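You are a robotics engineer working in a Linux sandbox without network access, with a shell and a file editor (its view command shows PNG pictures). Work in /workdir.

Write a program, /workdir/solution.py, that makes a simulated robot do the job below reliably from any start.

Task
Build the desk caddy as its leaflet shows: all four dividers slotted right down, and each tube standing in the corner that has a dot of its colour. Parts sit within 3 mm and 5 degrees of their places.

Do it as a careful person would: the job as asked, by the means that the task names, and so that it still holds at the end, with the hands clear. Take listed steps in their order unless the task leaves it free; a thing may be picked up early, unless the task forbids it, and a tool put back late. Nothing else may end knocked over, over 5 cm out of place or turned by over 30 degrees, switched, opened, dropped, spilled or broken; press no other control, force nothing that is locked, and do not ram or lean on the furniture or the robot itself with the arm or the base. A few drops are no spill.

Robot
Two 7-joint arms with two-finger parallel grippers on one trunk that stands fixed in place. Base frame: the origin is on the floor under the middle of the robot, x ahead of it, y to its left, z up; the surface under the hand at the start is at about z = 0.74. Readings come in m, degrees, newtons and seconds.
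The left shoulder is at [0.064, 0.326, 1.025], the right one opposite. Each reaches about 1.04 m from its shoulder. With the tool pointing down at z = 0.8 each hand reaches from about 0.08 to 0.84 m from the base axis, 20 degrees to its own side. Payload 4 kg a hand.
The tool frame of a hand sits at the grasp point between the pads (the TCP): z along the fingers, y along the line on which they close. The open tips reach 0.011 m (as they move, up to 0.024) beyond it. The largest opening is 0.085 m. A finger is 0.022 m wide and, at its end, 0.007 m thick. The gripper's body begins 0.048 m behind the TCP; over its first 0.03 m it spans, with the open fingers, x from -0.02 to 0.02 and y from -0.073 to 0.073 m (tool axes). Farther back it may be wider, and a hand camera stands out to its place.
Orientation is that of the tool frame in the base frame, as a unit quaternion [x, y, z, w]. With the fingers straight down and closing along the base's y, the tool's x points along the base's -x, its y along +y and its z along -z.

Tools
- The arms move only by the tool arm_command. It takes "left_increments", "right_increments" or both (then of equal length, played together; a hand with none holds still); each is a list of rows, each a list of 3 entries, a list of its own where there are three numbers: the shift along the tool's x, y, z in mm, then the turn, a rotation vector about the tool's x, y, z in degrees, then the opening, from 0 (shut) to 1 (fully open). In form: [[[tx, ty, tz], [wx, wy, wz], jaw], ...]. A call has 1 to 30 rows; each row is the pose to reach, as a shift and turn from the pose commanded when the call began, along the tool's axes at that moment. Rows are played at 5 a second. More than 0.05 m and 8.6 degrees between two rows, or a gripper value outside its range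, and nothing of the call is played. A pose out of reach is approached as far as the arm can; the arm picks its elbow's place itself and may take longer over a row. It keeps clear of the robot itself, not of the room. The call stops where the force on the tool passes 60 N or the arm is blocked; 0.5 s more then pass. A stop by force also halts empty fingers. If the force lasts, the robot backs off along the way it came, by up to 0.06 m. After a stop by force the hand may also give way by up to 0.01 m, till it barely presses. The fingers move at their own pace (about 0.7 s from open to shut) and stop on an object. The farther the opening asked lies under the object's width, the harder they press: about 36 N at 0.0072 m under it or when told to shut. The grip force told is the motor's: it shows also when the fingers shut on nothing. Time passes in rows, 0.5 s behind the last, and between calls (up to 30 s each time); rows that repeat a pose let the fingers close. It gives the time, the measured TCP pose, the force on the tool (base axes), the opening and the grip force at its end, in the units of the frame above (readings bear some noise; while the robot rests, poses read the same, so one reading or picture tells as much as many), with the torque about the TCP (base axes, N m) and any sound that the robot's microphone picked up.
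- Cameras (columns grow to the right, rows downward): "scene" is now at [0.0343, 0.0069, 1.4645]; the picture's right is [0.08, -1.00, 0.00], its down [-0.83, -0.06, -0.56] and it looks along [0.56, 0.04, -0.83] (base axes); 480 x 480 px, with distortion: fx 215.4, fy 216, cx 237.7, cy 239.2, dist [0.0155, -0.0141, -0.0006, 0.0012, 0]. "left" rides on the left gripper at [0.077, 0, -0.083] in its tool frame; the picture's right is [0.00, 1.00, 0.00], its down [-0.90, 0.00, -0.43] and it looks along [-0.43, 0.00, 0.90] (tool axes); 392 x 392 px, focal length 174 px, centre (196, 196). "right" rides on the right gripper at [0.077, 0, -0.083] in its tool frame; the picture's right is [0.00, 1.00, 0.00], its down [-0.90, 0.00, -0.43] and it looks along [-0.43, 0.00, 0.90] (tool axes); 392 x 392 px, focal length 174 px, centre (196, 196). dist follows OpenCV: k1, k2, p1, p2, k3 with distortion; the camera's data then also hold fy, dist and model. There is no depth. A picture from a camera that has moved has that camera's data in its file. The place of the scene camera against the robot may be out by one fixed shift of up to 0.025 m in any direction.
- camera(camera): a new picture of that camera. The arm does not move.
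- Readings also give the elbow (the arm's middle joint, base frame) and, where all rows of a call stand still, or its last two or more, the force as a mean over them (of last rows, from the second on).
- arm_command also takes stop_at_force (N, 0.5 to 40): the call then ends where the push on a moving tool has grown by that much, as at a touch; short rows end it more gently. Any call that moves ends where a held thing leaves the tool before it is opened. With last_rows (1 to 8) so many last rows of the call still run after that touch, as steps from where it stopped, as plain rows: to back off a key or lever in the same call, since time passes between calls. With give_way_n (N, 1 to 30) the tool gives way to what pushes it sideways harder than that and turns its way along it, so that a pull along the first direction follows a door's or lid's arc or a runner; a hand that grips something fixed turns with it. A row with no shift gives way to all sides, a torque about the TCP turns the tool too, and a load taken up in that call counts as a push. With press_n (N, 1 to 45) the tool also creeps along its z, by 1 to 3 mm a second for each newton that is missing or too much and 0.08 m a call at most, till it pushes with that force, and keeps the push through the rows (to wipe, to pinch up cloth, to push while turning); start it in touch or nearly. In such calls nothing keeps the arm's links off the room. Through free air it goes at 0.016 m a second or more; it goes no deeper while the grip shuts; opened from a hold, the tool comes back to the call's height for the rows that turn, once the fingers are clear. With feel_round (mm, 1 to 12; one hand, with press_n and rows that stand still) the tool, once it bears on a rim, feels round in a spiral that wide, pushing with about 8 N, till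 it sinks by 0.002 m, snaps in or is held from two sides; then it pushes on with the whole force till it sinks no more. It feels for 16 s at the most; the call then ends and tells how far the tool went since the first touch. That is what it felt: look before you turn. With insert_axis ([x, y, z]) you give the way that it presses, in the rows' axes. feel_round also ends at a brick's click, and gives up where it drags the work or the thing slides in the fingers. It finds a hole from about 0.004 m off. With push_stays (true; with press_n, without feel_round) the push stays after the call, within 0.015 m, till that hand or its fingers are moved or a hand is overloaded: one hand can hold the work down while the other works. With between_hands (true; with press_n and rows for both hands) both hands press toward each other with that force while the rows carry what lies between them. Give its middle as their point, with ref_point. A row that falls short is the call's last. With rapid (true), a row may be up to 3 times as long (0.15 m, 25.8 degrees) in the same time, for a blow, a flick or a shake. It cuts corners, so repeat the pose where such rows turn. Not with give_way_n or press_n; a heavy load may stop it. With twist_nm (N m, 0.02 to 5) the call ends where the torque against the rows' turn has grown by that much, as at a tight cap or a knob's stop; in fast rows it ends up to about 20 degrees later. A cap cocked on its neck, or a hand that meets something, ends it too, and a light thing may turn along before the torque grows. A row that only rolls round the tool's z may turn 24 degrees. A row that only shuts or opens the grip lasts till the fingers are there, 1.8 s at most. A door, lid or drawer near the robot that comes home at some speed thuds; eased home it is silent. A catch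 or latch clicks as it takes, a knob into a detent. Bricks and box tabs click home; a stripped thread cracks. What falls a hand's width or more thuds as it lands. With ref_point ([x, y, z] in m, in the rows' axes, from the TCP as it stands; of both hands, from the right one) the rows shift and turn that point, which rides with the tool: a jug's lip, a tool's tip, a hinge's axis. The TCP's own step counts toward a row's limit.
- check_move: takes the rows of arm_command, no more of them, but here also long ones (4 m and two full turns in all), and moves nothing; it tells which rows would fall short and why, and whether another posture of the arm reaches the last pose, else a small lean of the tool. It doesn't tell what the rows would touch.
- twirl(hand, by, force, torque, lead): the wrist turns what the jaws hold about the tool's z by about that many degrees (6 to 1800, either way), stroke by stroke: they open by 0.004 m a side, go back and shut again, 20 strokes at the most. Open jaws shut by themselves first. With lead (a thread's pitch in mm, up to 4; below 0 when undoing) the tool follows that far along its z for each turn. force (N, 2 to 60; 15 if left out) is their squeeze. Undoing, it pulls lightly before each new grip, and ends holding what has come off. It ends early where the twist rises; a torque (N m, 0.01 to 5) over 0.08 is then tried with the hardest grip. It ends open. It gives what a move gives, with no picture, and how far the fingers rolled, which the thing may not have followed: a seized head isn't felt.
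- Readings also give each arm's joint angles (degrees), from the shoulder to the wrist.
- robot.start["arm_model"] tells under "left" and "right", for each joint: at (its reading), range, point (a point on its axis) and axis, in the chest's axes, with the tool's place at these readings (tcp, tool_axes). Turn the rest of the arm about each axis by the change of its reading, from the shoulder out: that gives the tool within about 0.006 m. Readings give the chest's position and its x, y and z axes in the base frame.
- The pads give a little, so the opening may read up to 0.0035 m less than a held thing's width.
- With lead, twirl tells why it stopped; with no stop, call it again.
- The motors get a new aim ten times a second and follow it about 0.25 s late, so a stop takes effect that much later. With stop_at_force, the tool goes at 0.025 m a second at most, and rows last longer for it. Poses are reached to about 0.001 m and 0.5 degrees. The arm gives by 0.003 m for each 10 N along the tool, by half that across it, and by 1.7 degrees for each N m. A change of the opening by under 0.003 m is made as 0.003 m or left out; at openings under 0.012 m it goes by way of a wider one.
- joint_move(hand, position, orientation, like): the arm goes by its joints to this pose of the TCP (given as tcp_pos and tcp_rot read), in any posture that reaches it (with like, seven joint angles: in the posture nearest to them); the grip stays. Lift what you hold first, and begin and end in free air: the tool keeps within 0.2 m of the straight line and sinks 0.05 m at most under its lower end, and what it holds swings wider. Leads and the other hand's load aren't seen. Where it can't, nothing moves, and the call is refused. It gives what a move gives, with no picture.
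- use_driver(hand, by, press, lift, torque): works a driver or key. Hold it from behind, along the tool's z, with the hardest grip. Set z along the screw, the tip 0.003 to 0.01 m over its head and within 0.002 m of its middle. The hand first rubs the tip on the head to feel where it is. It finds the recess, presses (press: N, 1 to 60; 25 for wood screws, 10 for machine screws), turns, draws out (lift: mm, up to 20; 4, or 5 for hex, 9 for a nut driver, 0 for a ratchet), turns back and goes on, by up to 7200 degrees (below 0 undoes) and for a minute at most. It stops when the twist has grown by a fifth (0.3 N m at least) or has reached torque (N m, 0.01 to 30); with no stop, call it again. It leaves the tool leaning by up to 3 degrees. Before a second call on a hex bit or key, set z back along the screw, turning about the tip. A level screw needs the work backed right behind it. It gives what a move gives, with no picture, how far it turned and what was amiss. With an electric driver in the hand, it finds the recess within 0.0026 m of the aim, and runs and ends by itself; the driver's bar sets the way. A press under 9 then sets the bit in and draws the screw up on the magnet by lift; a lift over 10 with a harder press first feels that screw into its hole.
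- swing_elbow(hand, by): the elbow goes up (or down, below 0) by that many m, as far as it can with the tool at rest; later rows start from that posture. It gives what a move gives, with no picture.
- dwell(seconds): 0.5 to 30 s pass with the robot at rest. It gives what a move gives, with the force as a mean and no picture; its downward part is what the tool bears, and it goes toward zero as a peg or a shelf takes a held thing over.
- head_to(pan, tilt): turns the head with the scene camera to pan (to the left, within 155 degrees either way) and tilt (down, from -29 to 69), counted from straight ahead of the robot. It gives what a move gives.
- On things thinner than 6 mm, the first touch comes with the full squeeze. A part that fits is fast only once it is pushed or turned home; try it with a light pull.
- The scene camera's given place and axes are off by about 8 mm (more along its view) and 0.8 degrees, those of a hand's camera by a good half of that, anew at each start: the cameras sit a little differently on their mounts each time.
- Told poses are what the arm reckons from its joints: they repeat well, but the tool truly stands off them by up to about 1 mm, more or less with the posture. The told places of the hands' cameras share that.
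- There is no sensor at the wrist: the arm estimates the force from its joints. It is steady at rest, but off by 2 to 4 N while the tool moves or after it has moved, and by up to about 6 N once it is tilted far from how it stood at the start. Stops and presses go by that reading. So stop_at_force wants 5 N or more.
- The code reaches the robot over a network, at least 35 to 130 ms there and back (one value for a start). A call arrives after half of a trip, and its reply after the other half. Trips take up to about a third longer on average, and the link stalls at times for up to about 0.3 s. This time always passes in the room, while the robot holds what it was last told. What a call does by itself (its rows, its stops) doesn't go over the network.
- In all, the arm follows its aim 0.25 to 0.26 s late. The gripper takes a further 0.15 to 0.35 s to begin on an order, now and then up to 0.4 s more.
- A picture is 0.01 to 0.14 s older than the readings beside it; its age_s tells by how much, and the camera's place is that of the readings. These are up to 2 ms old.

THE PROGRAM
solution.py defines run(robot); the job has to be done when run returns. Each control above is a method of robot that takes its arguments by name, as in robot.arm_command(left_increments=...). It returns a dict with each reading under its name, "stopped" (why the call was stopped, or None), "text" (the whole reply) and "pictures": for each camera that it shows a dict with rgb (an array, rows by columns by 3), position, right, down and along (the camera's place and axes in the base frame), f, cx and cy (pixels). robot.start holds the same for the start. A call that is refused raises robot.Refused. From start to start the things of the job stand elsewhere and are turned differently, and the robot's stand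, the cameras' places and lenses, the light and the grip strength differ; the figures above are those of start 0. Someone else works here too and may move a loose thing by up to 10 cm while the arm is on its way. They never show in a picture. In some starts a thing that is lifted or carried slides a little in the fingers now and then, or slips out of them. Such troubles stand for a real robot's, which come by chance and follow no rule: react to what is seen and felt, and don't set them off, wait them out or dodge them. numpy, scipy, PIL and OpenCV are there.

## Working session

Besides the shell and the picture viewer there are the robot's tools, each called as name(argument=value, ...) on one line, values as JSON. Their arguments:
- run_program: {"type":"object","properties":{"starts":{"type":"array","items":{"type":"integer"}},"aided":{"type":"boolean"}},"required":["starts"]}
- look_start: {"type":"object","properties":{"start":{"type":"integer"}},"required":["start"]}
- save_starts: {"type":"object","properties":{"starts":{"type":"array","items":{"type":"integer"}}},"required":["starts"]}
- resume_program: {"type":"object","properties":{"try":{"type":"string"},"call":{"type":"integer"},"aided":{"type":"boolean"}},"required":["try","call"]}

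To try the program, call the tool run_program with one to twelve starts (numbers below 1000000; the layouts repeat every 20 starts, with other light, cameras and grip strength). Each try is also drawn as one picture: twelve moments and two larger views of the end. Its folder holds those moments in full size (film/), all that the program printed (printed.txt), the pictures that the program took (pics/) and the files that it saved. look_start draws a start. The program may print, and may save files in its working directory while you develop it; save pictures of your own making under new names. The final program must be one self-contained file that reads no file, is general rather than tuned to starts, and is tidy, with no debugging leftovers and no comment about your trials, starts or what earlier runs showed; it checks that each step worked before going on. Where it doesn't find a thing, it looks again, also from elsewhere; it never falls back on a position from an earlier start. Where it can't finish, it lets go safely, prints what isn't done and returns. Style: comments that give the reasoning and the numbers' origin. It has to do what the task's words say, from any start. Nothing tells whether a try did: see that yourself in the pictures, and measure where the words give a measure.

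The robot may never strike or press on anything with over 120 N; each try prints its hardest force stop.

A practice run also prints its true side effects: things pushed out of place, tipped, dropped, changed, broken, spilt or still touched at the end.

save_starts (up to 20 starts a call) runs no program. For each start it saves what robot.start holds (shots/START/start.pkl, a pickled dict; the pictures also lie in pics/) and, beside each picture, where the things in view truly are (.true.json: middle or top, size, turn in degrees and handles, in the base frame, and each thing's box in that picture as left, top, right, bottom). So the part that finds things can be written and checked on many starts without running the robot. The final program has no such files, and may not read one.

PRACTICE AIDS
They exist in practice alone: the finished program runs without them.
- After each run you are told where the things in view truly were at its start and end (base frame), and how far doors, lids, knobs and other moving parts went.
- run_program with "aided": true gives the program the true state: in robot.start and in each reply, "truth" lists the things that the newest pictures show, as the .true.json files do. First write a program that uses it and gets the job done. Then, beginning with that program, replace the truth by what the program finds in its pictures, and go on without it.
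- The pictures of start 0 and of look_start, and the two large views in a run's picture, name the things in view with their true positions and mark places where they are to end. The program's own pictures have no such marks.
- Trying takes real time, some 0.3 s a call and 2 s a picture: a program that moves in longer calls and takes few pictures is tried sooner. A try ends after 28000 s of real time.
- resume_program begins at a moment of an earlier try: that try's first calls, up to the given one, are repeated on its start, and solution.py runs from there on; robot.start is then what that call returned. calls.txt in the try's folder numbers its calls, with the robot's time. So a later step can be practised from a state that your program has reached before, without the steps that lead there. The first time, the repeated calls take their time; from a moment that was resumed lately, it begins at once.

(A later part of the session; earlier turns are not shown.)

```bash
cd /workdir; cat src/d_bench.py; cat dev/build.sh dev/hooks.py dev/x_survey.py dev/off.py
```

```text
# ---------------------------------------------------------------------------------------------
# The bench: what is where, and how it is found.

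class Bench:
    def __init__(self, robot):
        self.robot, self.readings = robot, robot.start
        self.arms = Arm(self, "left"), Arm(self, "right")
        self.arms[0].other, self.arms[1].other = self.arms[::-1]
        self.mat, self.leaflet, self.shell = Mat(), Leaflet(), Shell()
        self.racks = []
        self.cards = [Card(f"short divider {n}", False) for n in (1, 2, 3)] + [Card("long divider", True)]
        self.tubes = [Tube("yellow", 110 * MM), Tube("blue", 110 * MM),
                      Tube("purple", 80 * MM), Tube("green", 80 * MM)]
        self.parts = self.cards + self.tubes    # in the leaflet's order
        self.dots = {}                          # colour -> corner of the shell (signs of x and y)
        self.last_seen = {}                     # part -> where it was when it went missing

    def call(self, control, **arguments):
        try:
            self.readings = getattr(self.robot, control)(**arguments)
        except self.robot.Refused as refusal:
            raise Setback(f"{control} was refused: {refusal}")
        return self.readings

    def solids(self, *without):
        things = [self.leaflet, self.shell, *self.racks, *self.parts]
        return [(thing, thing.pose) for thing in things if thing.pose is not None and thing not in without]

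    def surface(self, points):
        """The height of the mat or the table under these points."""
        on_mat = (np.abs(moved(inverse(self.mat.pose), points)[:, :2]) < self.mat.boxes[0, 1, :2]).all(1)
        return np.where(on_mat, MAT_Z, TABLE_Z)

    def ground(self, points):
        """The height that a hand must stay above: that surface, or more while a part is missing."""
        return ABOVE_ALL - 22 * MM if self.last_seen else self.surface(points)

    def in_shell(self, pose):
        local = (inverse(self.shell.pose) @ pose)[:3, 3]
        return (np.abs(local[:2]) < Shell.HALF).all()

    def lose(self, part):
        self.last_seen[part], part.pose = part.place.copy(), None

    def note_slip(self, arm):
        part, arm.load = arm.load, None
        self.lose(part)
        raise Setback(f"the {part.name} slipped from the {arm.name} hand")

    def ways(self, arm, goal):
        """Ways to the goal for Arm.route. A part is carried over bare mat as far as it can be,
        since a fall onto other things could upset them."""
        start, end = arm.aim[:2, 3], goal[:2, 3]
        if not arm.load:
            return [([], 0), ([(start + end) / 2 - 0.12 * X[:2]], 0.3)]
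        clutter = cKDTree(Room(arm, (arm.other,)).points[:, :2])
        part = goal @ arm.hold
        doors = [[]]
        if self.in_shell(part):
            # Points just outside the four walls, level with the goal along each wall.
            extent = np.abs((moved(part, arm.load.corners) - part[:3, 3]) @ self.shell.pose[:3, :2]).max(0)
            at = (inverse(self.shell.pose) @ part)[:2, 3]
            doors = [[end + self.shell.pose[:2, k] * (sign * (Shell.HALF[k] + extent[k] + 0.02) - at[k])]
                     for k in (0, 1) for sign in (-1, 1)]
        grid = pose_grid(np.arange(-0.12, 0.13, 0.06), np.arange(-0.3, 0.31, 0.075), [0], [np.eye(4)])
        ways = []
        for middle in [[]] + [[point] for point in moved(self.mat.pose, grid[:, :3, 3])[:, :2]]:
            for door in doors:
                line = [start, *middle, *door, end]
                cost = 0.05 * len(middle)
                for a, b in zip(line, line[1:]):
                    near = clutter.query(np.linspace(a, b, 12) + (part[:2, 3] - end))[0]
                    cost += np.linalg.norm(b - a) * (1 + 4 * np.clip(1.5 - near / 0.04, 0, 1).mean())
                ways.append((middle + door, cost))
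        return ways

    # -- The first look round -----------------------------------------------------------------

    def survey(self):
        hands = [arm.hand for arm in self.arms]
        views = [View(picture, hands) for picture in self.robot.start["pictures"].values()]
        self.last_seen = {part: None for part in self.parts}
        for arm in self.arms:
            arm.unwind()
        views = self.find_shell_roughly(views)
        self.find_mat_and_leaflet(views)

        views = []
        for arm in self.arms:
            views += self.calibrate(arm)
            area = moved(self.mat.pose, rectangle(0.12, 0.14, 0.03, 0.1)[0] + 0.28 * arm.side * Y)
            for azimuth, tilt in ((180, 30), (-100 * arm.side, 25), (120 * arm.side, 25)):
                views += arm.look(area, azimuth, tilt, 0.3)
            arm.go(arm.rest)
        self.find_mat_and_leaflet(views)
        self.read_dots(views)
        for tube in self.tubes:
            self.find_tube(tube, views)
        self.find_racks(views)

    def find_shell_roughly(self, views):
        """Finds the shell in these views, or else in new ones from the head. Gives those used."""
        poses = pose_grid(np.arange(0.25, 0.85, 0.012), np.arange(-0.5, 0.5, 0.012), [MAT_Z],
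                          [spin(Z, yaw) for yaw in range(-90, 90, 12)])
        for pan in (0, 25, -25, None):
            pose, score = ColourSearch(self.shell, views[:1], []).best(poses, spread((6, 6, 0), (0, 0, 5)))[0]
            if score > 0.42:
                self.shell.pose = pose
                return views
            if pan is not None:
                self.call("head_to", pan=pan, tilt=55)
                picture = self.robot.camera(camera="scene")["pictures"]["scene"]
                views = [View(picture, [arm.hand for arm in self.arms])] + views
        raise Setback("the shell is nowhere to be seen")

    def find_mat_and_leaflet(self, views):
        x, y, _ = self.shell.place
        turns = [spin(Z, yaw) for yaw in range(-30, 31, 3)]
        poses = pose_grid(x + np.arange(-0.15, 0.15, 0.01), y + np.arange(-0.3, 0.3, 0.01), [MAT_Z], turns)
        self.mat.pose = ColourSearch(self.mat, views, []).best(poses, spread((6, 6, 0), (0, 0, 1)))[0][0]
        x, y, _ = self.mat.place
        poses = pose_grid(x + np.arange(0.15, 0.4, 0.008), y + np.arange(-0.3, 0.3, 0.01), [TABLE_Z],
                          [turn @ Leaflet.SLOPE for turn in turns])
        self.leaflet.pose = ColourSearch(self.leaflet, views, []).best(poses, spread((5, 5, 0), (0, 0, 2)))[0][0]

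    def calibrate(self, arm):
        """Finds how the camera sits on its hand, some 5 mm and half a degree from where it is
        told, from pictures of the shell's rim taken with the hand turned and leaning all ways."""
        for attempt in range(3):
            rim = moved(self.shell.pose, rectangle(*Shell.HALF, Shell.RIM, 0.05)[0])
            out = bearing(self.shell.place - arm.shoulder) + 20 * attempt
            views = []
            for turn, azimuth, tilt in ((-120, -120, 25), (-60, 130, 20), (0, 0, 0), (0, 180, 30),
                                        (60, -130, 20), (120, 120, 25)):
                views += arm.look(rim, out + azimuth, tilt, 0.21, out + turn)
            guess, _ = ColourSearch(self.shell, views, []).polished(self.shell.pose, spread((20, 20, 0), (0, 0, 4)))
            fit = Fit(self.shell, guess, views, [], spread((10, 10, 0.3), (0, 0, 3)),
                      (9, 7, 5, 3, 2, 1.5, 1.5), spread(5, 0.6))
            self.shell.pose = fit.pose
            if len(views) >= 4 and fit.support > 0.7:
                arm.mount = arm.mount @ fit.mount
                return views
        raise Setback(f"the {arm.name} camera doesn't make out the shell")

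    def read_dots(self, views):
        """Gives each tube the corner whose dot is most like it, no corner twice."""
        corners = list(itertools.product((1, -1), repeat=2))
        likeness = np.zeros((4, 4))
        for view, (k, corner) in itertools.product(views, enumerate(corners)):
            dot = Tube.ring(np.arange(0, 360, 45), Shell.FLOOR + MM, 6 * MM) + (*(Shell.CORNER * corner), 0)
            dot = moved(self.shell.pose, dot)
            pixels = view.pixels(moved(inverse(view.pose), dot))
            seen = view.shows(pixels) & ~view.hides(dot, self.solids())
            for n, tube in enumerate(self.tubes):
                likeness[n, k] += sampled(view.likeness(tube.colour), pixels) @ seen / len(dot)
        order = max(itertools.permutations(range(4)), key=lambda order: likeness[range(4), order].sum())
        if likeness[range(4), order].min() < 0.5:
            raise Setback("the dots in the shell can't be read")
        self.dots = {tube.colour: corners[k] for tube, k in zip(self.tubes, order)}

    def find_racks(self, views):
        """Finds the racks by their colour on the mat, and the dividers that stand in them."""
        self.racks = []
        for cards in (self.cards[3:], self.cards[:3]):
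            poses = self.mat.pose @ pose_grid(np.arange(-0.16, 0.16, 0.005), np.arange(-0.33, 0.33, 0.01),
                                              [0], [spin(Z, yaw) for yaw in range(0, 180, 6)])
            for thing in [self.shell, *self.racks]:
                poses = poses[thing.depth_of(moved(inverse(thing.pose), poses[:, :3, 3])) > 0.03]
            found = ColourSearch(Rack(cards[0]), views, self.solids()).best(
                poses, spread((3, 3, 0), (0, 0, 2)), len(cards) + 3, 0.045)
            # Short and long racks look much alike; the divider's outline tells them apart.
            fits = []
            for pose, _ in found:
                fit = Fit(cards[0], pose @ frame(cards[0].height / 2 * Z), views,
                          self.solids() + [(Rack(cards[0]), pose)], spread((3, 3, 0.5), (2, 0.3, 1.5)))
                if fit.support > 0.5 and all(np.linalg.norm((fit.pose - f.pose)[:3, 3]) > 0.02 for f in fits):
                    fits.append(fit)
            for card, fit in zip(cards, sorted(fits, key=lambda fit: -fit.support)):
                self.found(card, fit.pose)
                rack = Rack(card)
                rack.pose = frame((*(fit.pose @ frame(-card.height / 2 * Z))[:2, 3], MAT_Z)) \
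                    @ spin(Z, bearing(fit.pose[:3, 0]))
                self.racks.append(rack)

    # -- Finding a part -----------------------------------------------------------------------

    def found(self, part, pose):
        part.pose = pose
        self.last_seen.pop(part, None)

    def find_tube(self, tube, views):
        """Searches the table for the tube: standing, lying, or at any slant on other things."""
        solids = self.solids(tube)
        search = ColourSearch(tube, views, solids)
        x, y, _ = self.mat.place
        xs, ys = x + np.arange(-0.22, 0.36, 0.012), y + np.arange(-0.6, 0.6, 0.012)
        lying = [spin(Z, yaw) @ spin(Y, 90) for yaw in range(0, 180, 20)]
        fits = []
        for rise, turns, yaw in ((tube.height / 2, [np.eye(4)], 0), (Tube.RADIUS, lying, 6)):
            poses = pose_grid(xs, ys, [0], turns)
            poses[:, 2, 3] = self.surface(poses[:, :3, 3]) + rise
            for pose, _ in search.best(poses, spread((5, 5, 0), (0, 0, yaw)), 2):
                fits.append(Fit(tube, pose, views, solids, spread(4, (4, 4, 0)), (7, 5, 3, 2, 1.5)))
        best = max(fits, key=lambda fit: fit.support * (fit.seen > 40))
        if best.support > 0.55 and best.seen > 40:
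            self.found(tube, best.pose)
#!/bin/bash
# build.sh [extra files]: concatenates the sources into solution.py
cd /workdir; cat src/*.py "$@" > solution.py; python3 -c "import ast;ast.parse(open('solution.py').read())" && wc -l solution.py


# ======================= development hooks (not in the final program) =======================
import builtins, pickle, time, traceback
np.set_printoptions(precision=2, suppress=True, linewidth=220)
_T0 = time.time()
def log(*a): builtins.print(*a, file=open('log.txt', 'a'))
def show(p): return None if p is None else np.r_[p[:3, 3] * 1000, Rotation.from_matrix(p[:3, :3]).as_rotvec(degrees=True)].round(1)
def state(b): return dict(things={t.name: t.pose for t in [b.mat, b.leaflet, b.shell, *b.parts]}, racks=[(r.boxes[0, 1, 0] > 0.08, r.pose) for r in b.racks], mounts=[a.mount for a in b.arms], last={p.name: v for p, v in b.last_seen.items()}, dots=b.dots, readings={k: v for k, v in b.readings.items() if k not in ('pictures',)})
def pack(v): return dict(rgb=v.rgb.astype(np.uint8), told=v.told, focal=v.focal, middle=v.middle, anchor=v.anchor, arm=v.arm and v.arm.name, hands=[(round(h.boxes[5, 1, 1] * -2000), p) for h, p in v.hands])
_N = [0]
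def dump(tag, b, views, **kw):
    _N[0] += 1
    pickle.dump(dict(state=state(b), views=[pack(v) for v in views], **kw), open(f'd{_N[0]:02d}_{tag}.pkl', 'wb'))
def truth_of(b, part):
    key = {'shell': 'caddy shell', 'long divider': 'long'}.get(part.name, part.name.split()[0])
    T = [t for t in b.readings.get('truth', []) if t['name'].startswith(key)]
    if not T or part.pose is None: return T and [(t['centre'], t['yaw'], t['tilt']) for t in T]
    c = part.place + (0.023 * Z if part.name == 'shell' else 0)
    t = min(T, key=lambda t: np.linalg.norm(t['centre'] - c))
    return 'err', ((c - t['centre']) * 1000).round(1), t['yaw'], t['tilt']
_F = Fit.__init__
def _fit(self, thing, guess, views, solids, unsure, *a, **k):
    _F(self, thing, guess, views, solids, unsure, *a, **k)
    if VERBOSE_FIT: log('      fit', thing.name, len(views), 'sup %.2f' % self.support, self.seen, show(self.pose), 'd', show(inverse(guess) @ self.pose))
Fit.__init__ = _fit
VERBOSE_FIT = True
def run(robot):
    b = Bench(robot)
    f0 = Bench.find_racks
    def f(self, views): dump('survey', self, views); return f0(self, views)
    Bench.find_racks = f
    try: b.survey()
    except Exception: log(traceback.format_exc())
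    log('time', b.readings['time'], 'cpu', time.time() - _T0, b.dots)
    for a in b.arms: log(a.name, show(a.mount))
    b.readings = dict(b.readings, truth=robot.camera(camera='scene').get('truth', []))
    for t in [b.shell, *b.parts]: log(t.name, show(t.pose), truth_of(b, t))
    log('mat', show(b.mat.pose), 'leaf', show(b.leaflet.pose))
import sys,pickle,time,json,glob,numpy as np,cv2
exec(''.join(open(f).read() for f in sorted(glob.glob('/workdir/src/*.py'))))
np.set_printoptions(precision=2,suppress=True,linewidth=220)
def show(p): return None if p is None else np.r_[p[:3, 3] * 1000, Rotation.from_matrix(p[:3, :3]).as_rotvec(degrees=True)].round(1)
def restore(f):
    d=pickle.load(open(f,'rb')); s=d['state']
    class R: start=s['readings']; Refused=KeyError
    b=Bench(R)
    for t in [b.mat,b.leaflet,b.shell,*b.parts]: t.pose=s['things'][t.name]
    for long,p in s['racks']:
        r=Rack(b.cards[3 if long else 0]); r.pose=p; b.racks.append(r)
    for a,m in zip(b.arms,s['mounts']): a.mount=m
    b.last_seen={p:s['last'][p.name] for p in b.parts if p.name in s['last']}; b.dots=s['dots']
    V=[]
    for v in d['views']:
        w=View(dict(rgb=v['rgb'],position=v['told'][:3,3],right=v['told'][:3,0],down=v['told'][:3,1],along=v['told'][:3,2],f=v['focal'][0],fy=v['focal'][1],cx=v['middle'][0]+.5,cy=v['middle'][1]+.5),[(hand_shape(w),p) for w,p in v['hands']],{a.name:a for a in b.arms}.get(v['arm']))
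        w.anchor=v['anchor']; V.append(w)
    return b,V,d
def draw(view,items,solids=(),sc=2,crop=None):
    im=cv2.resize(view.rgb.clip(0,255).astype(np.uint8),None,fx=sc,fy=sc,interpolation=cv2.INTER_CUBIC)
    for th,pose in items:
        if pose is None: continue
        try: e=view.find_edges(th,pose,1.5,[s for s in solids if s[0] is not th])
        except NotImplementedError:
            for p in view.pixels(moved(inverse(view.pose)@pose,th.corners)): cv2.circle(im,tuple(int(x) for x in np.clip((p+.5)*sc,-9999,9999)),2,(0,255,255),-1)
            continue
        if not e: continue
        px=view.pixels(moved(inverse(view.pose)@pose,e[0]))
        for p,f,c in zip(px,e[1],e[3]):
            ok=c>0.5 and np.linalg.norm(p-f)<1
            cv2.circle(im,tuple(int(x) for x in (p+.5)*sc),1,(0,255,0) if ok else (255,0,0),-1)
    if crop is not None:
        c,n=crop; p=view.pixels(moved(inverse(view.pose),c[None]))[0]*sc
        im=cv2.getRectSubPix(im,(n,n),(float(round(p[0])),float(round(p[1]))))
    return im[...,::-1]
def sheet(ims,n,out='/tmp/a.png'):
    ims=list(ims)
    while len(ims)%n: ims.append(np.zeros_like(ims[0]))
    cv2.imwrite(out,np.vstack([np.hstack(ims[i:i+n]) for i in range(0,len(ims),n)]))
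```

```bash
cd /workdir; for d in runs/010*; do echo == $d; grep -v "fit short\|fit long" $d/log.txt; done; cat dev/aided1.py
```

```text
== runs/010_start0
      fit shell 6 sup 0.84 1331 [602.8  93.5 748.4   0.    0.   -0.6] d [ 0.5 -0.3 -0.6  0.   0.   0. ]
      fit shell 6 sup 1.00 1327 [602.6  93.5 748.7   0.    0.    0.9] d [-1.7 -3.2  0.3  0.   0.   1.3]
      fit yellow tube 18 sup 0.10 422 [ 654.2 -344.3  806.1   -6.7   -6.3    0. ] d [ 2.6  0.1 11.1 -6.7 -6.3  0. ]
      fit yellow tube 18 sup 0.13 304 [ 664.3 -398.   802.     0.5   -3.6    0. ] d [ 1.5 -1.6  7.   0.5 -3.6  0. ]
      fit yellow tube 18 sup 0.31 489 [ 670.  -382.3  761.3  -67.8   70.5   67.6] d [-0.3 -7.4 16.1  2.5  0.2 -0. ]
      fit yellow tube 18 sup 0.40 509 [ 669.8 -368.3  762.8  -67.3   70.1   67.7] d [ -1.8  -2.6   7.1 -10.5  -0.4  -0. ]
      fit blue tube 18 sup 0.46 995 [690.7 -67.5 804.7  -0.   -0.5   0. ] d [ 7.  -3.1  0.7 -0.  -0.5  0. ]
      fit blue tube 18 sup 0.45 995 [690.7 -67.5 804.7  -0.   -0.5   0. ] d [ 5.5 -2.3  0.7 -0.  -0.5  0. ]
      fit blue tube 18 sup 0.13 977 [ 703.8  -84.7  774.6 -104.2   49.5   90.8] d [-4.6  0.2 -1.9  5.2  7.7 -0. ]
      fit blue tube 18 sup 0.13 986 [ 701.   -80.8  772.9 -106.    51.5   88.3] d [-2.9  1.  -2.9  2.2 10.3  0. ]
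      fit purple tube 18 sup 0.38 791 [ 515.1 -117.1  789.3   -0.8   -2.1    0. ] d [ 4.4  0.3  0.3 -0.8 -2.1  0. ]
      fit purple tube 18 sup 0.37 791 [ 515.1 -117.1  789.3   -0.8   -2.1    0. ] d [ 4.4  0.3  0.3 -0.8 -2.1  0. ]
      fit purple tube 18 sup 0.19 816 [ 506.9 -137.1  767.1  -54.5   80.5   52. ] d [ 2.9 -2.2 -9.4 -0.2  2.7  0. ]
      fit purple tube 18 sup 0.09 983 [ 522.7 -108.2  772.3  -34.5   74.3   40.1] d [ -2.3  -2.4   4.3  -8.2 -10.2   0. ]
      fit green tube 18 sup 0.49 493 [ 586.  -244.7  789.2   -0.3   -0.9    0. ] d [ 5.6 -5.5  0.2 -0.3 -0.9  0. ]
      fit green tube 18 sup 0.42 490 [ 585.3 -243.8  790.4   -1.2   -2.5    0. ] d [  6.4 -18.7   1.4  -1.2  -2.5   0. ]
      fit green tube 18 sup 0.19 505 [ 581.  -261.7  772.6  -65.8   72.4   64.8] d [-2.6  3.4 -4.3  6.1  0.8 -0. ]
      fit green tube 18 sup 0.18 522 [ 580.3 -247.8  777.9  -71.6   71.8   67.5] d [-7.9  3.6  0.4  1.   3.3 -0. ]
time 89.6 cpu 279.8071975708008 {'yellow': (1, -1), 'blue': (1, 1), 'purple': (-1, -1), 'green': (-1, 1)}
left [-0.8 -0.8  6.4  0.1 -0.4  0.5]
right [-3.1  0.4 10.6 -0.3  0.8 -0.7]
shell [602.6  93.5 748.7   0.    0.    0.9] []
short divider 1 [492.7 353.7 769.5  -0.3  -0.3  89.7] ('err', array([ 0.7, -0.3,  0.5]), -90.0, 0)
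short divider 2 [613.4 352.3 769.1  -0.9  -0.8  88.2] ('err', array([ 1.4, -1.7,  0.1]), -90.0, 0)
short divider 3 [553.4 352.9 769.6  -3.2  -3.2  89.4] ('err', array([ 1.4, -1.1,  0.6]), -90.0, 0)
long divider [685.5 352.  804.8  -1.8  -1.9  89.3] ('err', array([ 0.5, -2. , -0.2]), -90.0, 2)
yellow tube None [([0.668, -0.37, 0.761], -3.0, 90)]
blue tube None [([0.688, -0.069, 0.804], 122.0, 0)]
purple tube None [([0.512, -0.115, 0.789], 24.0, 0)]
green tube None [([0.582, -0.244, 0.789], -132.0, 0)]
mat [560.4  92.9 749.    0.    0.   -0.3] leaf [788.7 130.9 740.   -1.5  20.    8.7]
== runs/010_start10
      fit shell 6 sup 0.99 1404 [652.7 -55.9 749.1   0.    0.    0.4] d [ 0.7 -1.2  0.1  0.   0.   0.5]
      fit shell 6 sup 1.00 1404 [653.8 -56.3 749.2   0.    0.   -0.4] d [ 4.4 -3.7  0.   0.   0.  -0.7]
      fit yellow tube 18 sup 0.54 416 [ 720.7 -422.3  803.4   -0.4   -0.8    0. ] d [-1.3  3.7  8.4 -0.4 -0.8  0. ]
      fit yellow tube 18 sup 0.54 416 [ 720.5 -422.2  803.7   -0.4   -0.8    0. ] d [ 2.9 -2.2 -0.3 -0.4 -0.8  0. ]
      fit yellow tube 18 sup 0.13 448 [ 745.6 -433.9  774.7 -115.2   24.   113.6] d [-4.7 -2.7 -6.3 -2.6  0.8  0. ]
      fit yellow tube 18 sup 0.16 443 [ 727.3 -458.2  767.6  -79.4   64.8   76.8] d [-6.6 -0.4  8.9 -5.4  2.   0. ]
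      fit blue tube 18 sup 0.56 983 [ 718.3 -214.   803.7   -0.2    0.1    0. ] d [ 1.1 -5.4 -0.3 -0.2  0.1  0. ]
      fit blue tube 18 sup 0.54 983 [ 718.2 -214.   803.8   -0.2    0.     0. ] d [ 2.2 -5.  -0.2 -0.2  0.   0. ]
      fit blue tube 18 sup 0.15 1012 [ 726.4 -232.   773.1  -92.6   59.9   81.6] d [-3.1  3.5 -2.7  8.1  6.9 -0. ]
      fit blue tube 18 sup 0.14 1106 [ 725.2 -229.3  771.3  -87.8   58.6   84. ] d [-1.3  0.2  1.1 -1.2  2.6  0. ]
      fit purple tube 18 sup 0.57 849 [ 561.5 -234.   788.6   -0.     0.3    0. ] d [ 2.9 -3.2 -0.4 -0.   0.3  0. ]
      fit purple tube 18 sup 0.37 898 [ 562.  -231.7  788.    -6.6    3.3    0. ] d [ -8.3 -17.6  -1.   -6.6   3.3   0. ]
      fit purple tube 18 sup 0.25 878 [ 554.  -251.1  768.4  -50.8   76.1   53.3] d [ 1.6  2.5 -2.5 -0.3 -2.8 -0. ]
      fit purple tube 18 sup 0.13 1060 [ 564.7 -224.8  773.6  -49.7   74.5   54.2] d [-3.6 -0.3  3.1  3.7 -4.7  0. ]
      fit green tube 18 sup 0.62 892 [ 631.5 -324.1  788.5    0.1    0.6    0. ] d [ -1.1 -14.3  -0.5   0.1   0.6   0. ]
      fit green tube 18 sup 0.62 892 [ 631.5 -324.2  788.5    0.1    0.6    0. ] d [ 4.8 -4.8 -0.5  0.1  0.6  0. ]
      fit green tube 18 sup 0.26 880 [ 631.  -340.2  767.6  -62.    65.6   69.5] d [ 2.4  0.9 -4.6 -4.2 -6.8 -0. ]
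      fit green tube 18 sup 0.26 880 [ 630.9 -340.2  767.7  -61.9   65.6   69.4] d [ 2.3  0.9 -4.4 -3.8 -6.8 -0. ]
time 85.1 cpu 287.75051760673523 {'yellow': (1, -1), 'blue': (1, 1), 'purple': (-1, -1), 'green': (-1, 1)}
left [ 2.5 -1.1 -8.8 -0.6 -0.1 -0.5]
right [ 4.2 -3.6 -1.2  0.3  0.   0.3]
shell [653.8 -56.3 749.2   0.    0.   -0.4] []
short divider 1 [661.8 205.6 769.3  -0.2  -0.3  90.2] ('err', array([-0.2,  1.6,  0.3]), -90.0, 0)
short divider 2 [544.6 204.1 769.3   3.3   3.3  89.9] ('err', array([2.6, 0.1, 0.3]), -90.0, 0)
short divider 3 [602.1 205.1 768.9   0.1   0.1  90.3] ('err', array([ 0.1,  1.1, -0.1]), -90.0, 0)
long divider [736.1 205.4 804.1  -0.7  -0.6  90.2] ('err', array([ 1.1,  1.4, -0.9]), -90.0, 2)
yellow tube None [([0.719, -0.42, 0.804], 110.0, 0)]
blue tube [ 718.3 -214.   803.7   -0.2    0.1    0. ] ('err', array([ 1.3, -1. , -0.3]), -170.0, 0)
purple tube [ 561.5 -234.   788.6   -0.     0.3    0. ] ('err', array([ 1.5, -1. , -0.4]), 83.0, 0)
green tube [ 631.5 -324.2  788.5    0.1    0.6    0. ] ('err', array([ 0.5, -1.2, -0.5]), 143.0, 0)
mat [612.1 -57.8 749.    0.    0.    0.5] leaf [859.6 -54.6 740.   -1.1  20.    6.4]
== runs/010_start11
      fit shell 6 sup 0.99 1399 [653.  144.3 748.6   0.    0.    0.2] d [-1.8 -1.3 -0.4  0.   0.   0.2]
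      fit shell 6 sup 0.98 1359 [650.1 145.  748.2   0.    0.    0.3] d [ 1.7  1.  -0.4  0.   0.  -0.5]
      fit yellow tube 18 sup 0.52 458 [ 738.  -208.1  804.6   -0.4   -0.4    0. ] d [-1.3  0.9  9.6 -0.4 -0.4  0. ]
      fit yellow tube 18 sup 0.52 458 [ 737.9 -208.1  804.8   -0.3   -0.5    0. ] d [ 4.4 -2.3  0.8 -0.3 -0.5  0. ]
      fit yellow tube 18 sup 0.15 479 [ 765.9 -213.8  774.9 -124.3   12.4  118.3] d [-4.9 -1.9 -5.   3.5  2.8  0. ]
      fit yellow tube 18 sup 0.08 582 [ 735.6 -203.1  770.6  -93.9   55.9   86.5] d [-0.6  1.   0.4  1.3  4.7  0. ]
      fit blue tube 18 sup 0.51 818 [750.5 -61.2 805.2  -0.9  -1.5   0. ] d [ 2.5 -1.1  1.2 -0.9 -1.5  0. ]
      fit blue tube 18 sup 0.50 818 [750.5 -61.2 805.1  -1.   -1.5   0. ] d [ 2.5 -1.1  1.1 -1.  -1.5  0. ]
      fit blue tube 18 sup 0.17 765 [ 767.1  -83.9  780.8 -110.5   53.1   84.2] d [-10.8   0.8  -5.1   5.1  15.1   0. ]
      fit blue tube 18 sup 0.07 1134 [753.5 -42.2 769.8 -65.7  66.7  70.1] d [ 0.2  8.2  7.8 -7.  -4.  -0. ]
      fit purple tube 18 sup 0.46 911 [581.8 -37.5 788.9  -0.5   0.3   0. ] d [ 1.  -5.  -0.1 -0.5  0.3  0. ]
      fit purple tube 18 sup 0.07 584 [855.4  75.6 773.1   2.5  -0.1   0. ] d [ 3.2  1.5 -6.9  2.5 -0.1  0. ]
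      fit purple tube 18 sup 0.08 859 [575.4 -47.2 769.8 -39.6  91.3  35.4] d [ 0.2 -3.8 -3.4 -5.5  7.3 -0. ]
      fit purple tube 18 sup 0.10 1091 [587.5 -25.2 768.  -46.4  67.4  57.8] d [  2.   -1.8   4.4   0.4 -12.4   0. ]
      fit green tube 18 sup 0.57 339 [ 614.6 -193.8  788.7   -0.3   -0.5    0. ] d [ 4.9 -6.1 -0.3 -0.3 -0.5  0. ]
      fit green tube 18 sup 0.05 1152 [613.8 213.3 789.9   8.7  -1.6   0. ] d [-2.   4.5  0.9  8.7 -1.6  0. ]
      fit green tube 18 sup 0.19 334 [ 616.1 -212.6  766.4  -69.7   67.9   70.9] d [-5.4  2.  -3.9  6.6 -0.9  0. ]
      fit green tube 18 sup 0.14 299 [ 609.7 -202.5  772.1  -50.6   81.1   49.2] d [-2.1  0.9 -1.5 -3.4  1.6  0. ]
time 90.4 cpu 280.68793296813965 {'yellow': (1, -1), 'blue': (1, 1), 'purple': (-1, -1), 'green': (-1, 1)}
left [ 1.1  4.9 -6.8 -0.1  0.2 -0.3]
right [ 1.3 -1.4 -4.7 -0.1  0.1  0.4]
shell [650.1 145.  748.2   0.    0.    0.3] []
short divider 1 [602.1 405.9 769.3   0.7   0.6  90.3] ('err', array([0.1, 1.9, 0.3]), -90.0, 0)
short divider 2 [543.  402.5 769.5  -0.   -0.1  90.2] ('err', array([ 1. , -1.5,  0.5]), -90.0, 0)
short divider 3 [662.1 406.2 769.3   0.8   0.8  90.1] ('err', array([0.1, 2.2, 0.3]), -90.0, 0)
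long divider [735.  406.3 804.7  -0.8  -0.7  89.3] ('err', array([ 0. ,  2.3, -0.3]), -90.0, 2)
yellow tube None [([0.739, -0.21, 0.804], 32.0, 0)]
blue tube None [([0.751, -0.063, 0.804], -16.0, 0)]
purple tube None [([0.583, -0.038, 0.789], -122.0, 0)]
green tube [ 614.6 -193.8  788.7   -0.3   -0.5    0. ] ('err', array([-0.4,  1.2, -0.3]), 30.0, 0)
mat [614.1 148.5 749.    0.    0.   -0.3] leaf [840.4  77.4 740.    1.3  20.   -7.4]
== runs/010_start2
      fit shell 6 sup 0.97 1404 [551.6 143.1 748.8   0.    0.    0.3] d [-0.7  1.1 -0.2  0.   0.   0.1]
      fit shell 6 sup 0.99 1377 [552.5 143.4 748.8   0.    0.    0.1] d [ 2.  -3.3  0.   0.   0.  -0. ]
      fit yellow tube 18 sup 0.19 114 [ 693.4 -335.5  800.9   -2.4   -4.4    0. ] d [ 6.8 -2.8  5.9 -2.4 -4.4  0. ]
      fit yellow tube 18 sup 0.12 200 [ 680.6 -299.9  796.7    0.3  -13.8    0. ] d [  5.7  -0.1   1.7   0.3 -13.8   0. ]
      fit yellow tube 18 sup 0.49 233 [ 701.5 -320.5  757.6  -82.3   55.5   87.9] d [ 3.4 -6.1  0.2 16.  -3.5  0. ]
      fit yellow tube 18 sup 0.17 186 [ 724.9 -346.2  759.4 -126.4   13.   116.3] d [ 1.6 -2.  -3.2 -4.1  4.8  0. ]
      fit blue tube 18 sup 0.74 1091 [647.6 -17.7 804.1   0.   -0.2   0. ] d [ 5.2 -4.5  0.1  0.  -0.2  0. ]
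      fit blue tube 18 sup 0.13 92 [768.3 140.4 794.3   0.4  -0.2   0. ] d [ 0.2 -0.5 -0.7  0.4 -0.2  0. ]
      fit blue tube 18 sup 0.18 1049 [656.7 -37.8 775.3 -93.9  60.3  81.3] d [-5.3  1.3 -6.3  4.7  8.  -0. ]
      fit blue tube 18 sup 0.13 1144 [665.1   4.4 773.7 -37.9  81.9  39.3] d [-3.7  2.5 12.2 -1.5 -2.1 -0. ]
      fit purple tube 18 sup 0.60 820 [474.5 -49.8 789.1  -0.   -0.    0. ] d [ 0.5 -4.6  0.1 -0.  -0.   0. ]
      fit purple tube 18 sup 0.61 820 [474.6 -49.8 789.1  -0.   -0.1   0. ] d [-4.6 -5.   0.1 -0.  -0.1  0. ]
      fit purple tube 18 sup 0.11 723 [482.4 -64.6 771.7 -95.5  53.8  88.9] d [-1.7 -2.  -5.  -3.8  4.2  0. ]
      fit purple tube 18 sup 0.13 1054 [479.3 -40.2 769.5 -44.4  70.6  53.5] d [  0.5  -0.6   2.    1.7 -10.4   0. ]
      fit green tube 18 sup 0.17 241 [ 495.2 -300.8  784.5   -1.2   -8.8    0. ] d [ 1.4 -3.   4.5 -1.2 -8.8  0. ]
      fit green tube 18 sup 0.18 253 [ 497.  -283.6  778.4  -12.7   -6.2    0. ] d [  3.4  -3.6  -1.6 -12.7  -6.2   0. ]
      fit green tube 18 sup 0.50 279 [ 499.3 -314.8  759.8  -69.    69.3   69.1] d [ 1.2  0.2  3.7  5.3 -0.1  0. ]
      fit green tube 18 sup 0.82 300 [ 499.3 -301.8  759.9  -69.1   69.5   69. ] d [ 1.1 -2.7 -1.2  9.   0.1 -0. ]
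time 89.6 cpu 285.200314283371 {'yellow': (1, -1), 'blue': (1, 1), 'purple': (-1, -1), 'green': (-1, 1)}
left [-0.8  0.3 -6.5 -0.2 -0.   0.3]
right [ 3.4  2.4 -7.3 -0.7  0.1  0.3]
shell [552.5 143.4 748.8   0.    0.    0.1] ('err', array([ 0.5, -0.6, -0.2]), -90.0, 0)
short divider 1 [561.7 403.9 769.2  -0.6  -0.7  90.5] ('err', array([-0.3, -0.1,  0.2]), -90.0, 0)
short divider 2 [442.8 401.2 769.3   1.    1.1  90.4] ('err', array([ 0.8, -2.8,  0.3]), -90.0, 0)
short divider 3 [501.7 403.6 768.5   0.9   0.9  90.5] ('err', array([-0.3, -0.4, -0.5]), -90.0, 0)
long divider [634.9 404.2 804.8  -0.8  -0.6  89.8] ('err', array([-0.1,  0.2, -0.2]), -90.0, 2)
yellow tube None [([0.696, -0.312, 0.76], 19.0, 90)]
blue tube [647.6 -17.7 804.1   0.   -0.2   0. ] ('err', array([ 0.6, -0.7,  0.1]), -123.0, 0)
purple tube [474.6 -49.8 789.1  -0.   -0.1   0. ] ('err', array([ 0.6, -0.8,  0.1]), 110.0, 0)
green tube [ 499.3 -301.8  759.9  -69.1   69.5   69. ] ('err', array([ 0.3, -1.8, -0.1]), 0.0, 90)
mat [516.4 142.7 749.    0.    0.   -0.2] leaf [721.8  87.  740.    0.3  20.   -1.6]
== runs/010_start3
      fit shell 6 sup 1.00 1401 [452.4 144.5 748.8   0.    0.    0.6] d [ 2.6 -2.1 -0.2  0.   0.   1. ]
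      fit shell 6 sup 0.94 1382 [451.9 145.2 748.4   0.    0.   -0.2] d [-0.   1.  -0.4  0.   0.  -0.2]
      fit yellow tube 18 sup 0.41 454 [ 547.  -203.4  803.8    0.     1.     0. ] d [ 7.  -1.2 -0.2  0.   1.   0. ]
      fit yellow tube 18 sup 0.10 144 [ 597.4 -353.6  790.9    0.3    1.     0. ] d [-3.3  0.8 -4.1  0.3  1.   0. ]
      fit yellow tube 18 sup 0.11 183 [ 591.8 -384.7  758.2  -67.3   72.9   65.1] d [ 2.8  5.3 -1.4 -5.5  2.   0. ]
      fit yellow tube 18 sup 0.11 208 [ 588.1 -363.8  761.9  -65.2   69.8   67. ] d [-0.9  4.2 -2.7 -4.9 -1.7 -0. ]
      fit blue tube 18 sup 0.42 1135 [507.5 -32.2 804.4  -0.6  -0.4   0. ] d [ 2.7 -3.9  0.4 -0.6 -0.4  0. ]
      fit blue tube 18 sup 0.42 1135 [507.5 -32.2 804.4  -0.6  -0.4   0. ] d [ 2.7 -3.9  0.4 -0.6 -0.4  0. ]
      fit blue tube 18 sup 0.13 1089 [515.3 -49.8 775.3 -92.7  60.6  80.8] d [-5.3  3.5 -0.4  7.9  7.5 -0. ]
      fit blue tube 18 sup 0.08 1226 [509.2 -14.3 773.9 -70.   68.1  70.7] d [-3.9  8.4  6.5 -8.9 -0.6 -0. ]
      fit purple tube 18 sup 0.42 730 [375.4 -66.8 789.3  -1.7  -2.2   0. ] d [-2.5 -6.8  0.3 -1.7 -2.2  0. ]
      fit purple tube 18 sup 0.41 730 [375.4 -66.8 789.3  -1.7  -2.2   0. ] d [-3.3 -7.   0.3 -1.7 -2.2  0. ]
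      fit purple tube 18 sup 0.18 847 [373.7 -83.9 772.1 -64.6  73.8  63. ] d [-2.1  1.  -4.6  4.6  1.4 -0. ]
      fit purple tube 18 sup 0.10 1061 [377.1 -55.1 769.7 -65.7  73.1  64.2] d [ 0.3 -1.4  2.5 -2.6  1.3  0. ]
      fit green tube 18 sup 0.17 330 [ 365.8 -199.2  795.7    0.7    0.7    0. ] d [-4.1 -6.4  6.7  0.7  0.7  0. ]
      fit green tube 18 sup 0.20 323 [ 356.9 -267.6  774.8   -7.    -1.     0. ] d [-2.4 -0.2 -5.2 -7.  -1.   0. ]
      fit green tube 18 sup 0.15 383 [ 360.1 -226.7  769.3  -75.3   74.1   66.4] d [ 0.7  2.1 -2.  -0.1  7.2  0. ]
      fit green tube 18 sup 0.11 322 [ 350.4 -306.7  760.3  -53.8   70.7   60.2] d [ 0.7  0.2  4.6  0.9 -6.4  0. ]
time 96.3 cpu 284.7740843296051 {'yellow': (1, -1), 'blue': (1, 1), 'purple': (-1, -1), 'green': (-1, 1)}
left [ 2.8 -4.7 -1.4 -0.1  0.3 -0.7]
right [ 1.1  2.3 -4.  -0.  -0.5  0.1]
shell [451.9 145.2 748.4   0.    0.   -0.2] ('err', array([-0.1,  1.2, -0.6]), -90.0, 0)
short divider 1 [343.5 403.6 768.9   0.1   0.1  90.3] ('err', array([ 1.5, -0.4, -0.1]), -90.0, 0)
short divider 2 [401.7 405.5 769.4   0.1   0.   92.8] ('err', array([-0.3,  1.5,  0.4]), -90.0, 0)
short divider 3 [460.2 406.9 770.3   2.8   2.9  90.1] ('err', array([-1.8,  2.9,  1.3]), -90.0, 0)
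long divider [536.  406.1 804.6  -1.   -0.8  90. ] ('err', array([ 1. ,  2.1, -0.4]), -90.0, 2)
yellow tube None [([0.548, -0.204, 0.804], -51.0, 0)]
blue tube None [([0.508, -0.033, 0.804], 50.0, 0)]
purple tube None [([0.374, -0.067, 0.789], -46.0, 0)]
green tube None [([0.36, -0.216, 0.789], -121.0, 0)]
mat [410.6 144.4 749.    0.    0.    0.7] leaf [649.  188.2 740.   -0.9  20.    5.4]
== runs/010_start5
      fit shell 6 sup 1.00 1404 [501.7  93.7 748.9   0.    0.    0.4] d [-0.5 -0.3 -0.1  0.   0.   0. ]
      fit shell 6 sup 1.00 1363 [501.6  93.8 748.8   0.    0.    0.2] d [-0.6 -0.5 -0.1  0.   0.  -0.5]
      fit yellow tube 18 sup 0.16 362 [ 710.4 -181.5  797.2   -2.1    0.4    0. ] d [ 3.8 -0.3  2.2 -2.1  0.4  0. ]
      fit yellow tube 18 sup 0.15 362 [ 710.4 -181.4  797.6   -1.9   -0.     0. ] d [ 4.  -0.3  2.6 -1.9 -0.   0. ]
      fit yellow tube 18 sup 0.51 456 [ 707.2 -182.8  760.2  125.4    2.2 -127.1] d [ 0.8  5.2 18.8 -5.2 -0.8 -0. ]
      fit yellow tube 18 sup 0.50 457 [ 707.1 -182.8  760.2   -1.5   90.8    1.6] d [  0.8  -5.3 -18.7  -4.7   0.8  -0. ]
      fit blue tube 18 sup 0.65 1010 [603.1 -45.5 804.5  -0.1  -0.2   0. ] d [ 1.8 -5.6  0.5 -0.1 -0.2  0. ]
      fit blue tube 18 sup 0.65 1010 [603.1 -45.5 804.5  -0.1  -0.2   0. ] d [ 2.4 -3.9  0.5 -0.1 -0.2  0. ]
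      fit blue tube 18 sup 0.15 965 [ 616.5  -61.4  776.  -106.    49.2   91. ] d [-6.   0.9 -1.7  0.3  8.7 -0. ]
      fit blue tube 18 sup 0.13 1013 [ 621.4  -58.5  771.8 -114.1   36.2  101.5] d [-10.8   1.5   4.7  -2.7   6.7   0. ]
      fit purple tube 18 sup 0.68 956 [ 483.7 -131.   789.5   -0.1   -0.2    0. ] d [ 4.6 -2.4  0.5 -0.1 -0.2  0. ]
      fit purple tube 18 sup 0.09 1059 [ 480.1 -108.7  783.7    6.2    6.     0. ] d [ 3.1 -8.6 -5.3  6.2  6.   0. ]
      fit purple tube 18 sup 0.25 948 [ 484.  -150.1  768.5  -68.2   67.2   71.3] d [ 1.5  1.8 -5.2  8.3 -2.4  0. ]
      fit purple tube 18 sup 0.15 1094 [ 481.3 -122.1  771.2  -83.4   66.1   75.6] d [-1.2 -0.7  0.4  2.3  5.6 -0. ]
      fit green tube 18 sup 0.66 385 [ 424.7 -216.2  789.1    0.1   -0.3    0. ] d [ 5.1  0.8  0.1  0.1 -0.3  0. ]
      fit green tube 18 sup 0.16 141 [734.4 167.3 777.7  -0.3   0.1   0. ] d [ 0.8  0.5 -2.3 -0.3  0.1  0. ]
      fit green tube 18 sup 0.19 355 [ 422.5 -228.4  774.   -60.7   75.7   59.5] d [-4.  -2.2 -3.7 -1.1  1.1  0. ]
      fit green tube 18 sup 0.13 391 [ 426.3 -204.3  769.   -69.6   78.9   60.3] d [ 1.  -1.6 -0.3 -1.1  8.3  0. ]
time 92.7 cpu 287.81565833091736 {'yellow': (1, -1), 'blue': (1, 1), 'purple': (-1, -1), 'green': (-1, 1)}
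left [ 0.4  0.7  1.4 -0.4  0.5 -0.6]
right [ 0.3  0.8 -0.3 -0.3 -0.1 -0. ]
shell [501.6  93.8 748.8   0.    0.    0.2] ('err', array([-0.4, -0.2, -0.2]), -90.0, 0)
short divider 1 [510.4 355.4 770.    0.1  -0.   90.3] ('err', array([-1.6,  1.4,  1. ]), -90.0, 0)
short divider 2 [391.7 353.1 768.7   0.9   0.9  90.5] ('err', array([-0.3, -0.9, -0.3]), -90.0, 0)
short divider 3 [450.4 354.8 770.    1.    1.   90.1] ('err', array([-1.6,  0.8,  1. ]), -90.0, 0)
long divider [584.7 355.1 804.7  -1.   -0.9  89.8] ('err', array([-0.3,  1.1, -0.3]), -90.0, 2)
yellow tube None [([0.707, -0.184, 0.76], -88.0, 90)]
blue tube [603.1 -45.5 804.5  -0.1  -0.2   0. ] ('err', array([0.1, 0.5, 0.5]), 174.0, 0)
purple tube [ 483.7 -131.   789.5   -0.1   -0.2    0. ] ('err', array([ 0.7, -0. ,  0.5]), -94.0, 0)
green tube [ 424.7 -216.2  789.1    0.1   -0.3    0. ] ('err', array([ 0.7, -0.2,  0.1]), -174.0, 0)
mat [460.1  94.8 749.    0.    0.    0.5] leaf [708.6  96.5 740.   -1.6  20.    9. ]
import numpy as np, cv2, pickle
from scipy.spatial.transform import Rotation as Rot
import builtins
def print(*a): builtins.print(*a,file=open('log.txt','a'))
UP = np.array([0., 0., 1.])
def turn(v): return Rot.from_rotvec(v).as_matrix()
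def rot_z(d):
    c, s = np.cos(np.radians(d)), np.sin(np.radians(d)); return np.array([[c,-s,0],[s,c,0],[0,0,1.]])
def rot_y(d):
    c, s = np.cos(np.radians(d)), np.sin(np.radians(d)); return np.array([[c,0,s],[0,1.,0],[-s,0,c]])
def wrap(a): return (a+180)%360-180
def unit(v): return v/np.linalg.norm(v)
def tool_axes(heading, lean=0): return rot_z(heading) @ rot_y(lean) @ np.diag([1.,-1,-1])
def heading_lean(R):
    h = np.degrees(np.arctan2(R[0,1], -R[1,1])); z = rot_z(-h) @ R[:,2]
    return h, np.degrees(np.arctan2(-z[0], -z[2]))
def signed(a,b,n): return np.degrees(np.arctan2(np.cross(a,b)@n, a@b))
class Arm:
    def __init__(s, rig, name):
        s.rig=rig; s.name=name; s.side=1 if name=='left' else -1
        s.shoulder=np.array([0.06,0.335*s.side,1.025]); s.aim=s.pose; s.jaw=1.0
    @property
    def pose(s):
        r=s.rig.now; return np.array(r[s.name+'_tcp_pos']), Rot.from_quat(r[s.name+'_tcp_rot']).as_matrix()
    @property
    def width(s): return s.rig.now[s.name+'_grip_width']
    def posture(s,p,R):
        a,b=0.4208,0.3143
        v=p-0.3095*R[:,2]-s.shoulder; d=np.linalg.norm(v)
        if not 0.27<d<0.722: return None
        e=v/d; up=unit(UP-e*e[2]); k=(a*a-b*b+d*d)/(2*d)
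        u=(k*e+np.sqrt(a*a-k*k)*up)/a; f=(v-a*u)/b
        n4=unit(np.cross(u,f)); n6=unit(np.cross(f,R[:,2]))
        az=np.arctan2(v[1],v[0])
        return np.array([-s.side*np.degrees(az), signed(UP,u,n4), 0, signed(u,f,n4), s.side*signed(n4,n6,f), signed(f,R[:,2],n6), s.side*signed(n6,-R[:,1],R[:,2])])
    def rows(s,poses):
        p0,R0=s.aim
        return [[(R0.T@(p-p0)*1000).tolist(), Rot.from_matrix(R0.T@R).as_rotvec(degrees=True).tolist(), float(s.jaw)] for p,R in poses]
    def play(s,poses,**kw):
        for i in range(0,len(poses),30):
            part=poses[i:i+30]
            r=s.rig.now=s.rig.robot.arm_command(**{s.name+'_increments':s.rows(part)},**kw)
            (p,R),(q,Q)=part[-1],s.pose
            w=Rot.from_matrix(Q@R.T).as_rotvec()
            off=r['stopped'] or np.linalg.norm(q-p)>0.006 or np.linalg.norm(w)>0.03
            s.aim=(q,Q) if off else (p,R)
            if off:
                print('   OFF',s.name,r['stopped'],np.round((q-p)*1000,1),np.round(np.degrees(w),1),r[s.name+'_ft_force'],r[s.name+'_joint angles'])
                return False
        return True
    def line(s,a,p,R,step=0.04):
        p0,R0=a; w=Rot.from_matrix(R@R0.T).as_rotvec()
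        n=int(max(1,np.ceil(np.linalg.norm(p-p0)/step),np.ceil(np.degrees(np.linalg.norm(w))/8)))
        return [(p0+(p-p0)*k/n,turn(w*k/n)@R0) for k in range(1,n+1)]
    def move(s,p,R=None,step=0.04,**kw):
        return s.play(s.line(s.aim,np.array(p),s.aim[1] if R is None else R,step),**kw)
    def grip(s,w):
        s.jaw=w/0.085; return s.play([s.aim])
    def swing(s,p,h,l):
        p0,R0=s.aim; h0,l0=heading_lean(R0)
        rad=lambda p: np.degrees(np.arctan2(*(p-s.shoulder)[1::-1]))
        h0=rad(p0)+wrap(h0-rad(p0)); h=rad(p)+wrap(h-rad(p))
        n=int(max(1,np.ceil(np.linalg.norm(p-p0)/0.04),np.ceil(np.hypot(h-h0,l-l0)/7.5)))
        return s.play([(p0+(p-p0)*k/n,tool_axes(h0+(h-h0)*k/n,l0+(l-l0)*k/n)) for k in range(1,n+1)])
    def joints_to(s,p,R):
        q=s.posture(p,R)
        s.rig.now=s.rig.robot.joint_move(hand=s.name,position=p.tolist(),orientation=Rot.from_matrix(R).as_quat().tolist(),like=q.tolist())
        s.aim=s.pose; print('jm',np.round(q),s.rig.now[s.name+'_joint angles'],s.rig.now['time'])
class Rig:
    def __init__(s,robot):
        s.robot=robot; s.now=robot.start; s.left=Arm(s,'left'); s.right=Arm(s,'right')
def run(robot):
    g=Rig(robot); L,Rr=g.left,g.right
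    A=lambda *a: np.array(a,float)
    def things(name,cam=None):
        r=robot.camera(camera=cam) if cam else g.now
        return [t for t in r['truth'] if t['name'].startswith(name)]
    def inhand(arm,name,tag,cam=None):
        p,R=arm.pose; T=things(name,cam)
        if not T: print(tag,'not seen'); return None
        t=min(T,key=lambda t:np.linalg.norm(t['centre']-p))
        d=R.T@(t['centre']-p)
        snd=[l for l in g.now['text'].split('\n') if 'sound' in l or 'left the' in l]
        print(f"{name[:6]} {tag:6s} t={g.now['time']} inhand",np.round(d*1000),'tilt',t['tilt'],'yaw',t['yaw'],'at',t['centre'],'w',arm.width,g.now[arm.name+'_grasp_force'],snd or '')
        return d if np.linalg.norm(d)<0.09 and arm.width>0.002 else None
    def shell(cam):
        t=things('caddy shell',cam)[0]; return A(*t['centre'][:2],0),t['yaw']+90
    def ok(arm,p,h,l):
        q=arm.posture(p,tool_axes(h,l)); return q is not None and q[3]>25 and 12<q[5]<108 and abs(q[6])<160
    L.joints_to(A(0.42,0.3,1.0),tool_axes(-90)); Rr.joints_to(A(0.40,-0.35,1.0),tool_axes(-90))
    S,sy=shell('scene')
    for k in range(4):
        name='short' if k<3 else 'long'; H=0.041 if k<3 else 0.112
        T=[t for t in things(name,'scene') if abs(t['centre'][1]-S[1])>0.15]
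        if not T: print('none'); continue
        T=[t for t in T if t['tilt']<10]
        if not T: continue
        D=A(*min(T,key=lambda t:t['centre'][0])['centre'])
        slot=A(0,(k-1)*0.0484,0) if k<3 else A(0,0,0)
        hp=0 if k<3 else -90
        for l in (0,-10,-20,-30):
            if ok(L,S+slot+A(0,0,0.82+H),hp,l) and ok(L,A(D[0],D[1],0.82+H),-90,l): break
        print('lean',l)
        R=tool_axes(-90,l); P=D+A(0,0,H/2-(0.0135 if k<3 else 0.03))-0.015*R[:,2]
        L.jaw=0.25; L.swing(A(P[0],P[1],0.93),-90,l); L.move(P+A(0,0,0.035)); inhand(L,name,'above','left'); L.move(P,step=0.01); L.grip(0); inhand(L,name,'grip','left')
        L.move(P+A(0,0,0.025),step=0.005); d=inhand(L,name,'lift1')
        L.move(P+A(0,0,0.06)); d=inhand(L,name,'lift2','left')
        if d is None: L.move(A(*L.aim[0][:2],0.96)); print('LOST',[(t['centre'],t['yaw'],t['tilt']) for t in things(name,'scene')]); continue
        R=tool_axes(hp+sy,l); C=S+rot_z(sy)@slot+A(0,0,0.81+H/2)
        L.swing(C-R@d,hp+sy,l); d=inhand(L,name,'hover','left')
        if d is None: L.move(A(*L.aim[0][:2],0.96)); print('LOST',[(t['centre'],t['yaw'],t['tilt']) for t in things(name,'scene')]); continue
        S,sy=shell(None); R=tool_axes(hp+sy,l); C=S+rot_z(sy)@slot+A(0,0,0.80+H/2)
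        L.move(C-R@d,R); L.move(L.aim[0]+C-R@d-L.pose[0],R); inhand(L,name,'low')
        C[2]=0.7525+H/2-0.003
        L.move(C-R@d,R,step=0.002,stop_at_force=10); inhand(L,name,'down','left'); print('   F',g.now['left_ft_force'])
        L.grip(0.02); L.move(L.aim[0]+A(0,0,0.06)); inhand(L,name,'done','left'); S,sy=shell(None); print('shell',S,sy)
        L.move(A(*L.aim[0][:2],0.93))
    L.swing(A(0.35,0.4,1.0),-90,0)
    for name,H,cx,cy in (('yellow',0.11,1,-1),('blue',0.11,1,1),('purple',0.08,-1,-1),('green',0.08,-1,1)):
        t=things(name,'scene') or things(name,'right')
        if not t or t[0]['tilt']%180>10: print(name,'lying',t); continue
        D=A(*t[0]['centre']); slot=A(0.0242*cx,0.0726*cy,0)
        for l,hp in ((0,0),(-10,0),(-20,0),(-20,20),(-30,20),(-30,40),(-40,40)):
            if ok(Rr,S+slot+A(0,0,0.875+H),hp,l): break
        print('lean',l,hp)
        h=np.degrees(np.arctan2(D[1]+0.335,D[0]-0.06))
        R=tool_axes(h,l); P=D+A(0,0,H/2-(0.018 if H<0.1 else 0.04))-0.008*R[:,2]
        Rr.jaw=0.8; Rr.swing(A(P[0],P[1],0.97),h,l); inhand(Rr,name,'above','right'); Rr.move(P+A(0,0,0.04)); inhand(Rr,name,'above','right'); Rr.move(P,step=0.01); d=inhand(Rr,name,'around','right')
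        if d is None or np.linalg.norm(d-R.T@(D-P))>0.005: print('MOVED'); Rr.move(A(P[0],P[1],0.97)); continue
        Rr.grip(0.047); Rr.grip(0.038); inhand(Rr,name,'grip','right')
        Rr.move(P+A(0,0,0.125),step=0.02); d=inhand(Rr,name,'lift','right')
        if d is None: continue
        R=tool_axes(hp+sy,l); C=S+rot_z(sy)@slot+A(0,0,0.875+H/2)
        Rr.swing(C-R@d,hp+sy,l); d=inhand(Rr,name,'over')
        if d is None: continue
        C[2]=0.81+H/2; Rr.move(C-R@d,R); d=inhand(Rr,name,'hover','right')
        if d is None: continue
        S,sy=shell(None); C=S+rot_z(sy)@slot+A(0,0,0.80+H/2)
        Rr.move(C-R@d,R); C[2]=0.7525+H/2-0.002
        Rr.move(C-R@d,R,step=0.002,stop_at_force=8); inhand(Rr,name,'down','right'); print('   F',g.now['right_ft_force'])
        Rr.grip(0.052); Rr.move(Rr.aim[0]+A(0,0,0.07)); inhand(Rr,name,'done','right'); S,sy=shell(None); print('shell',S,sy)
        Rr.move(A(*Rr.aim[0][:2],0.97))
    Rr.swing(A(0.40,-0.35,1.0),-90,0)
```

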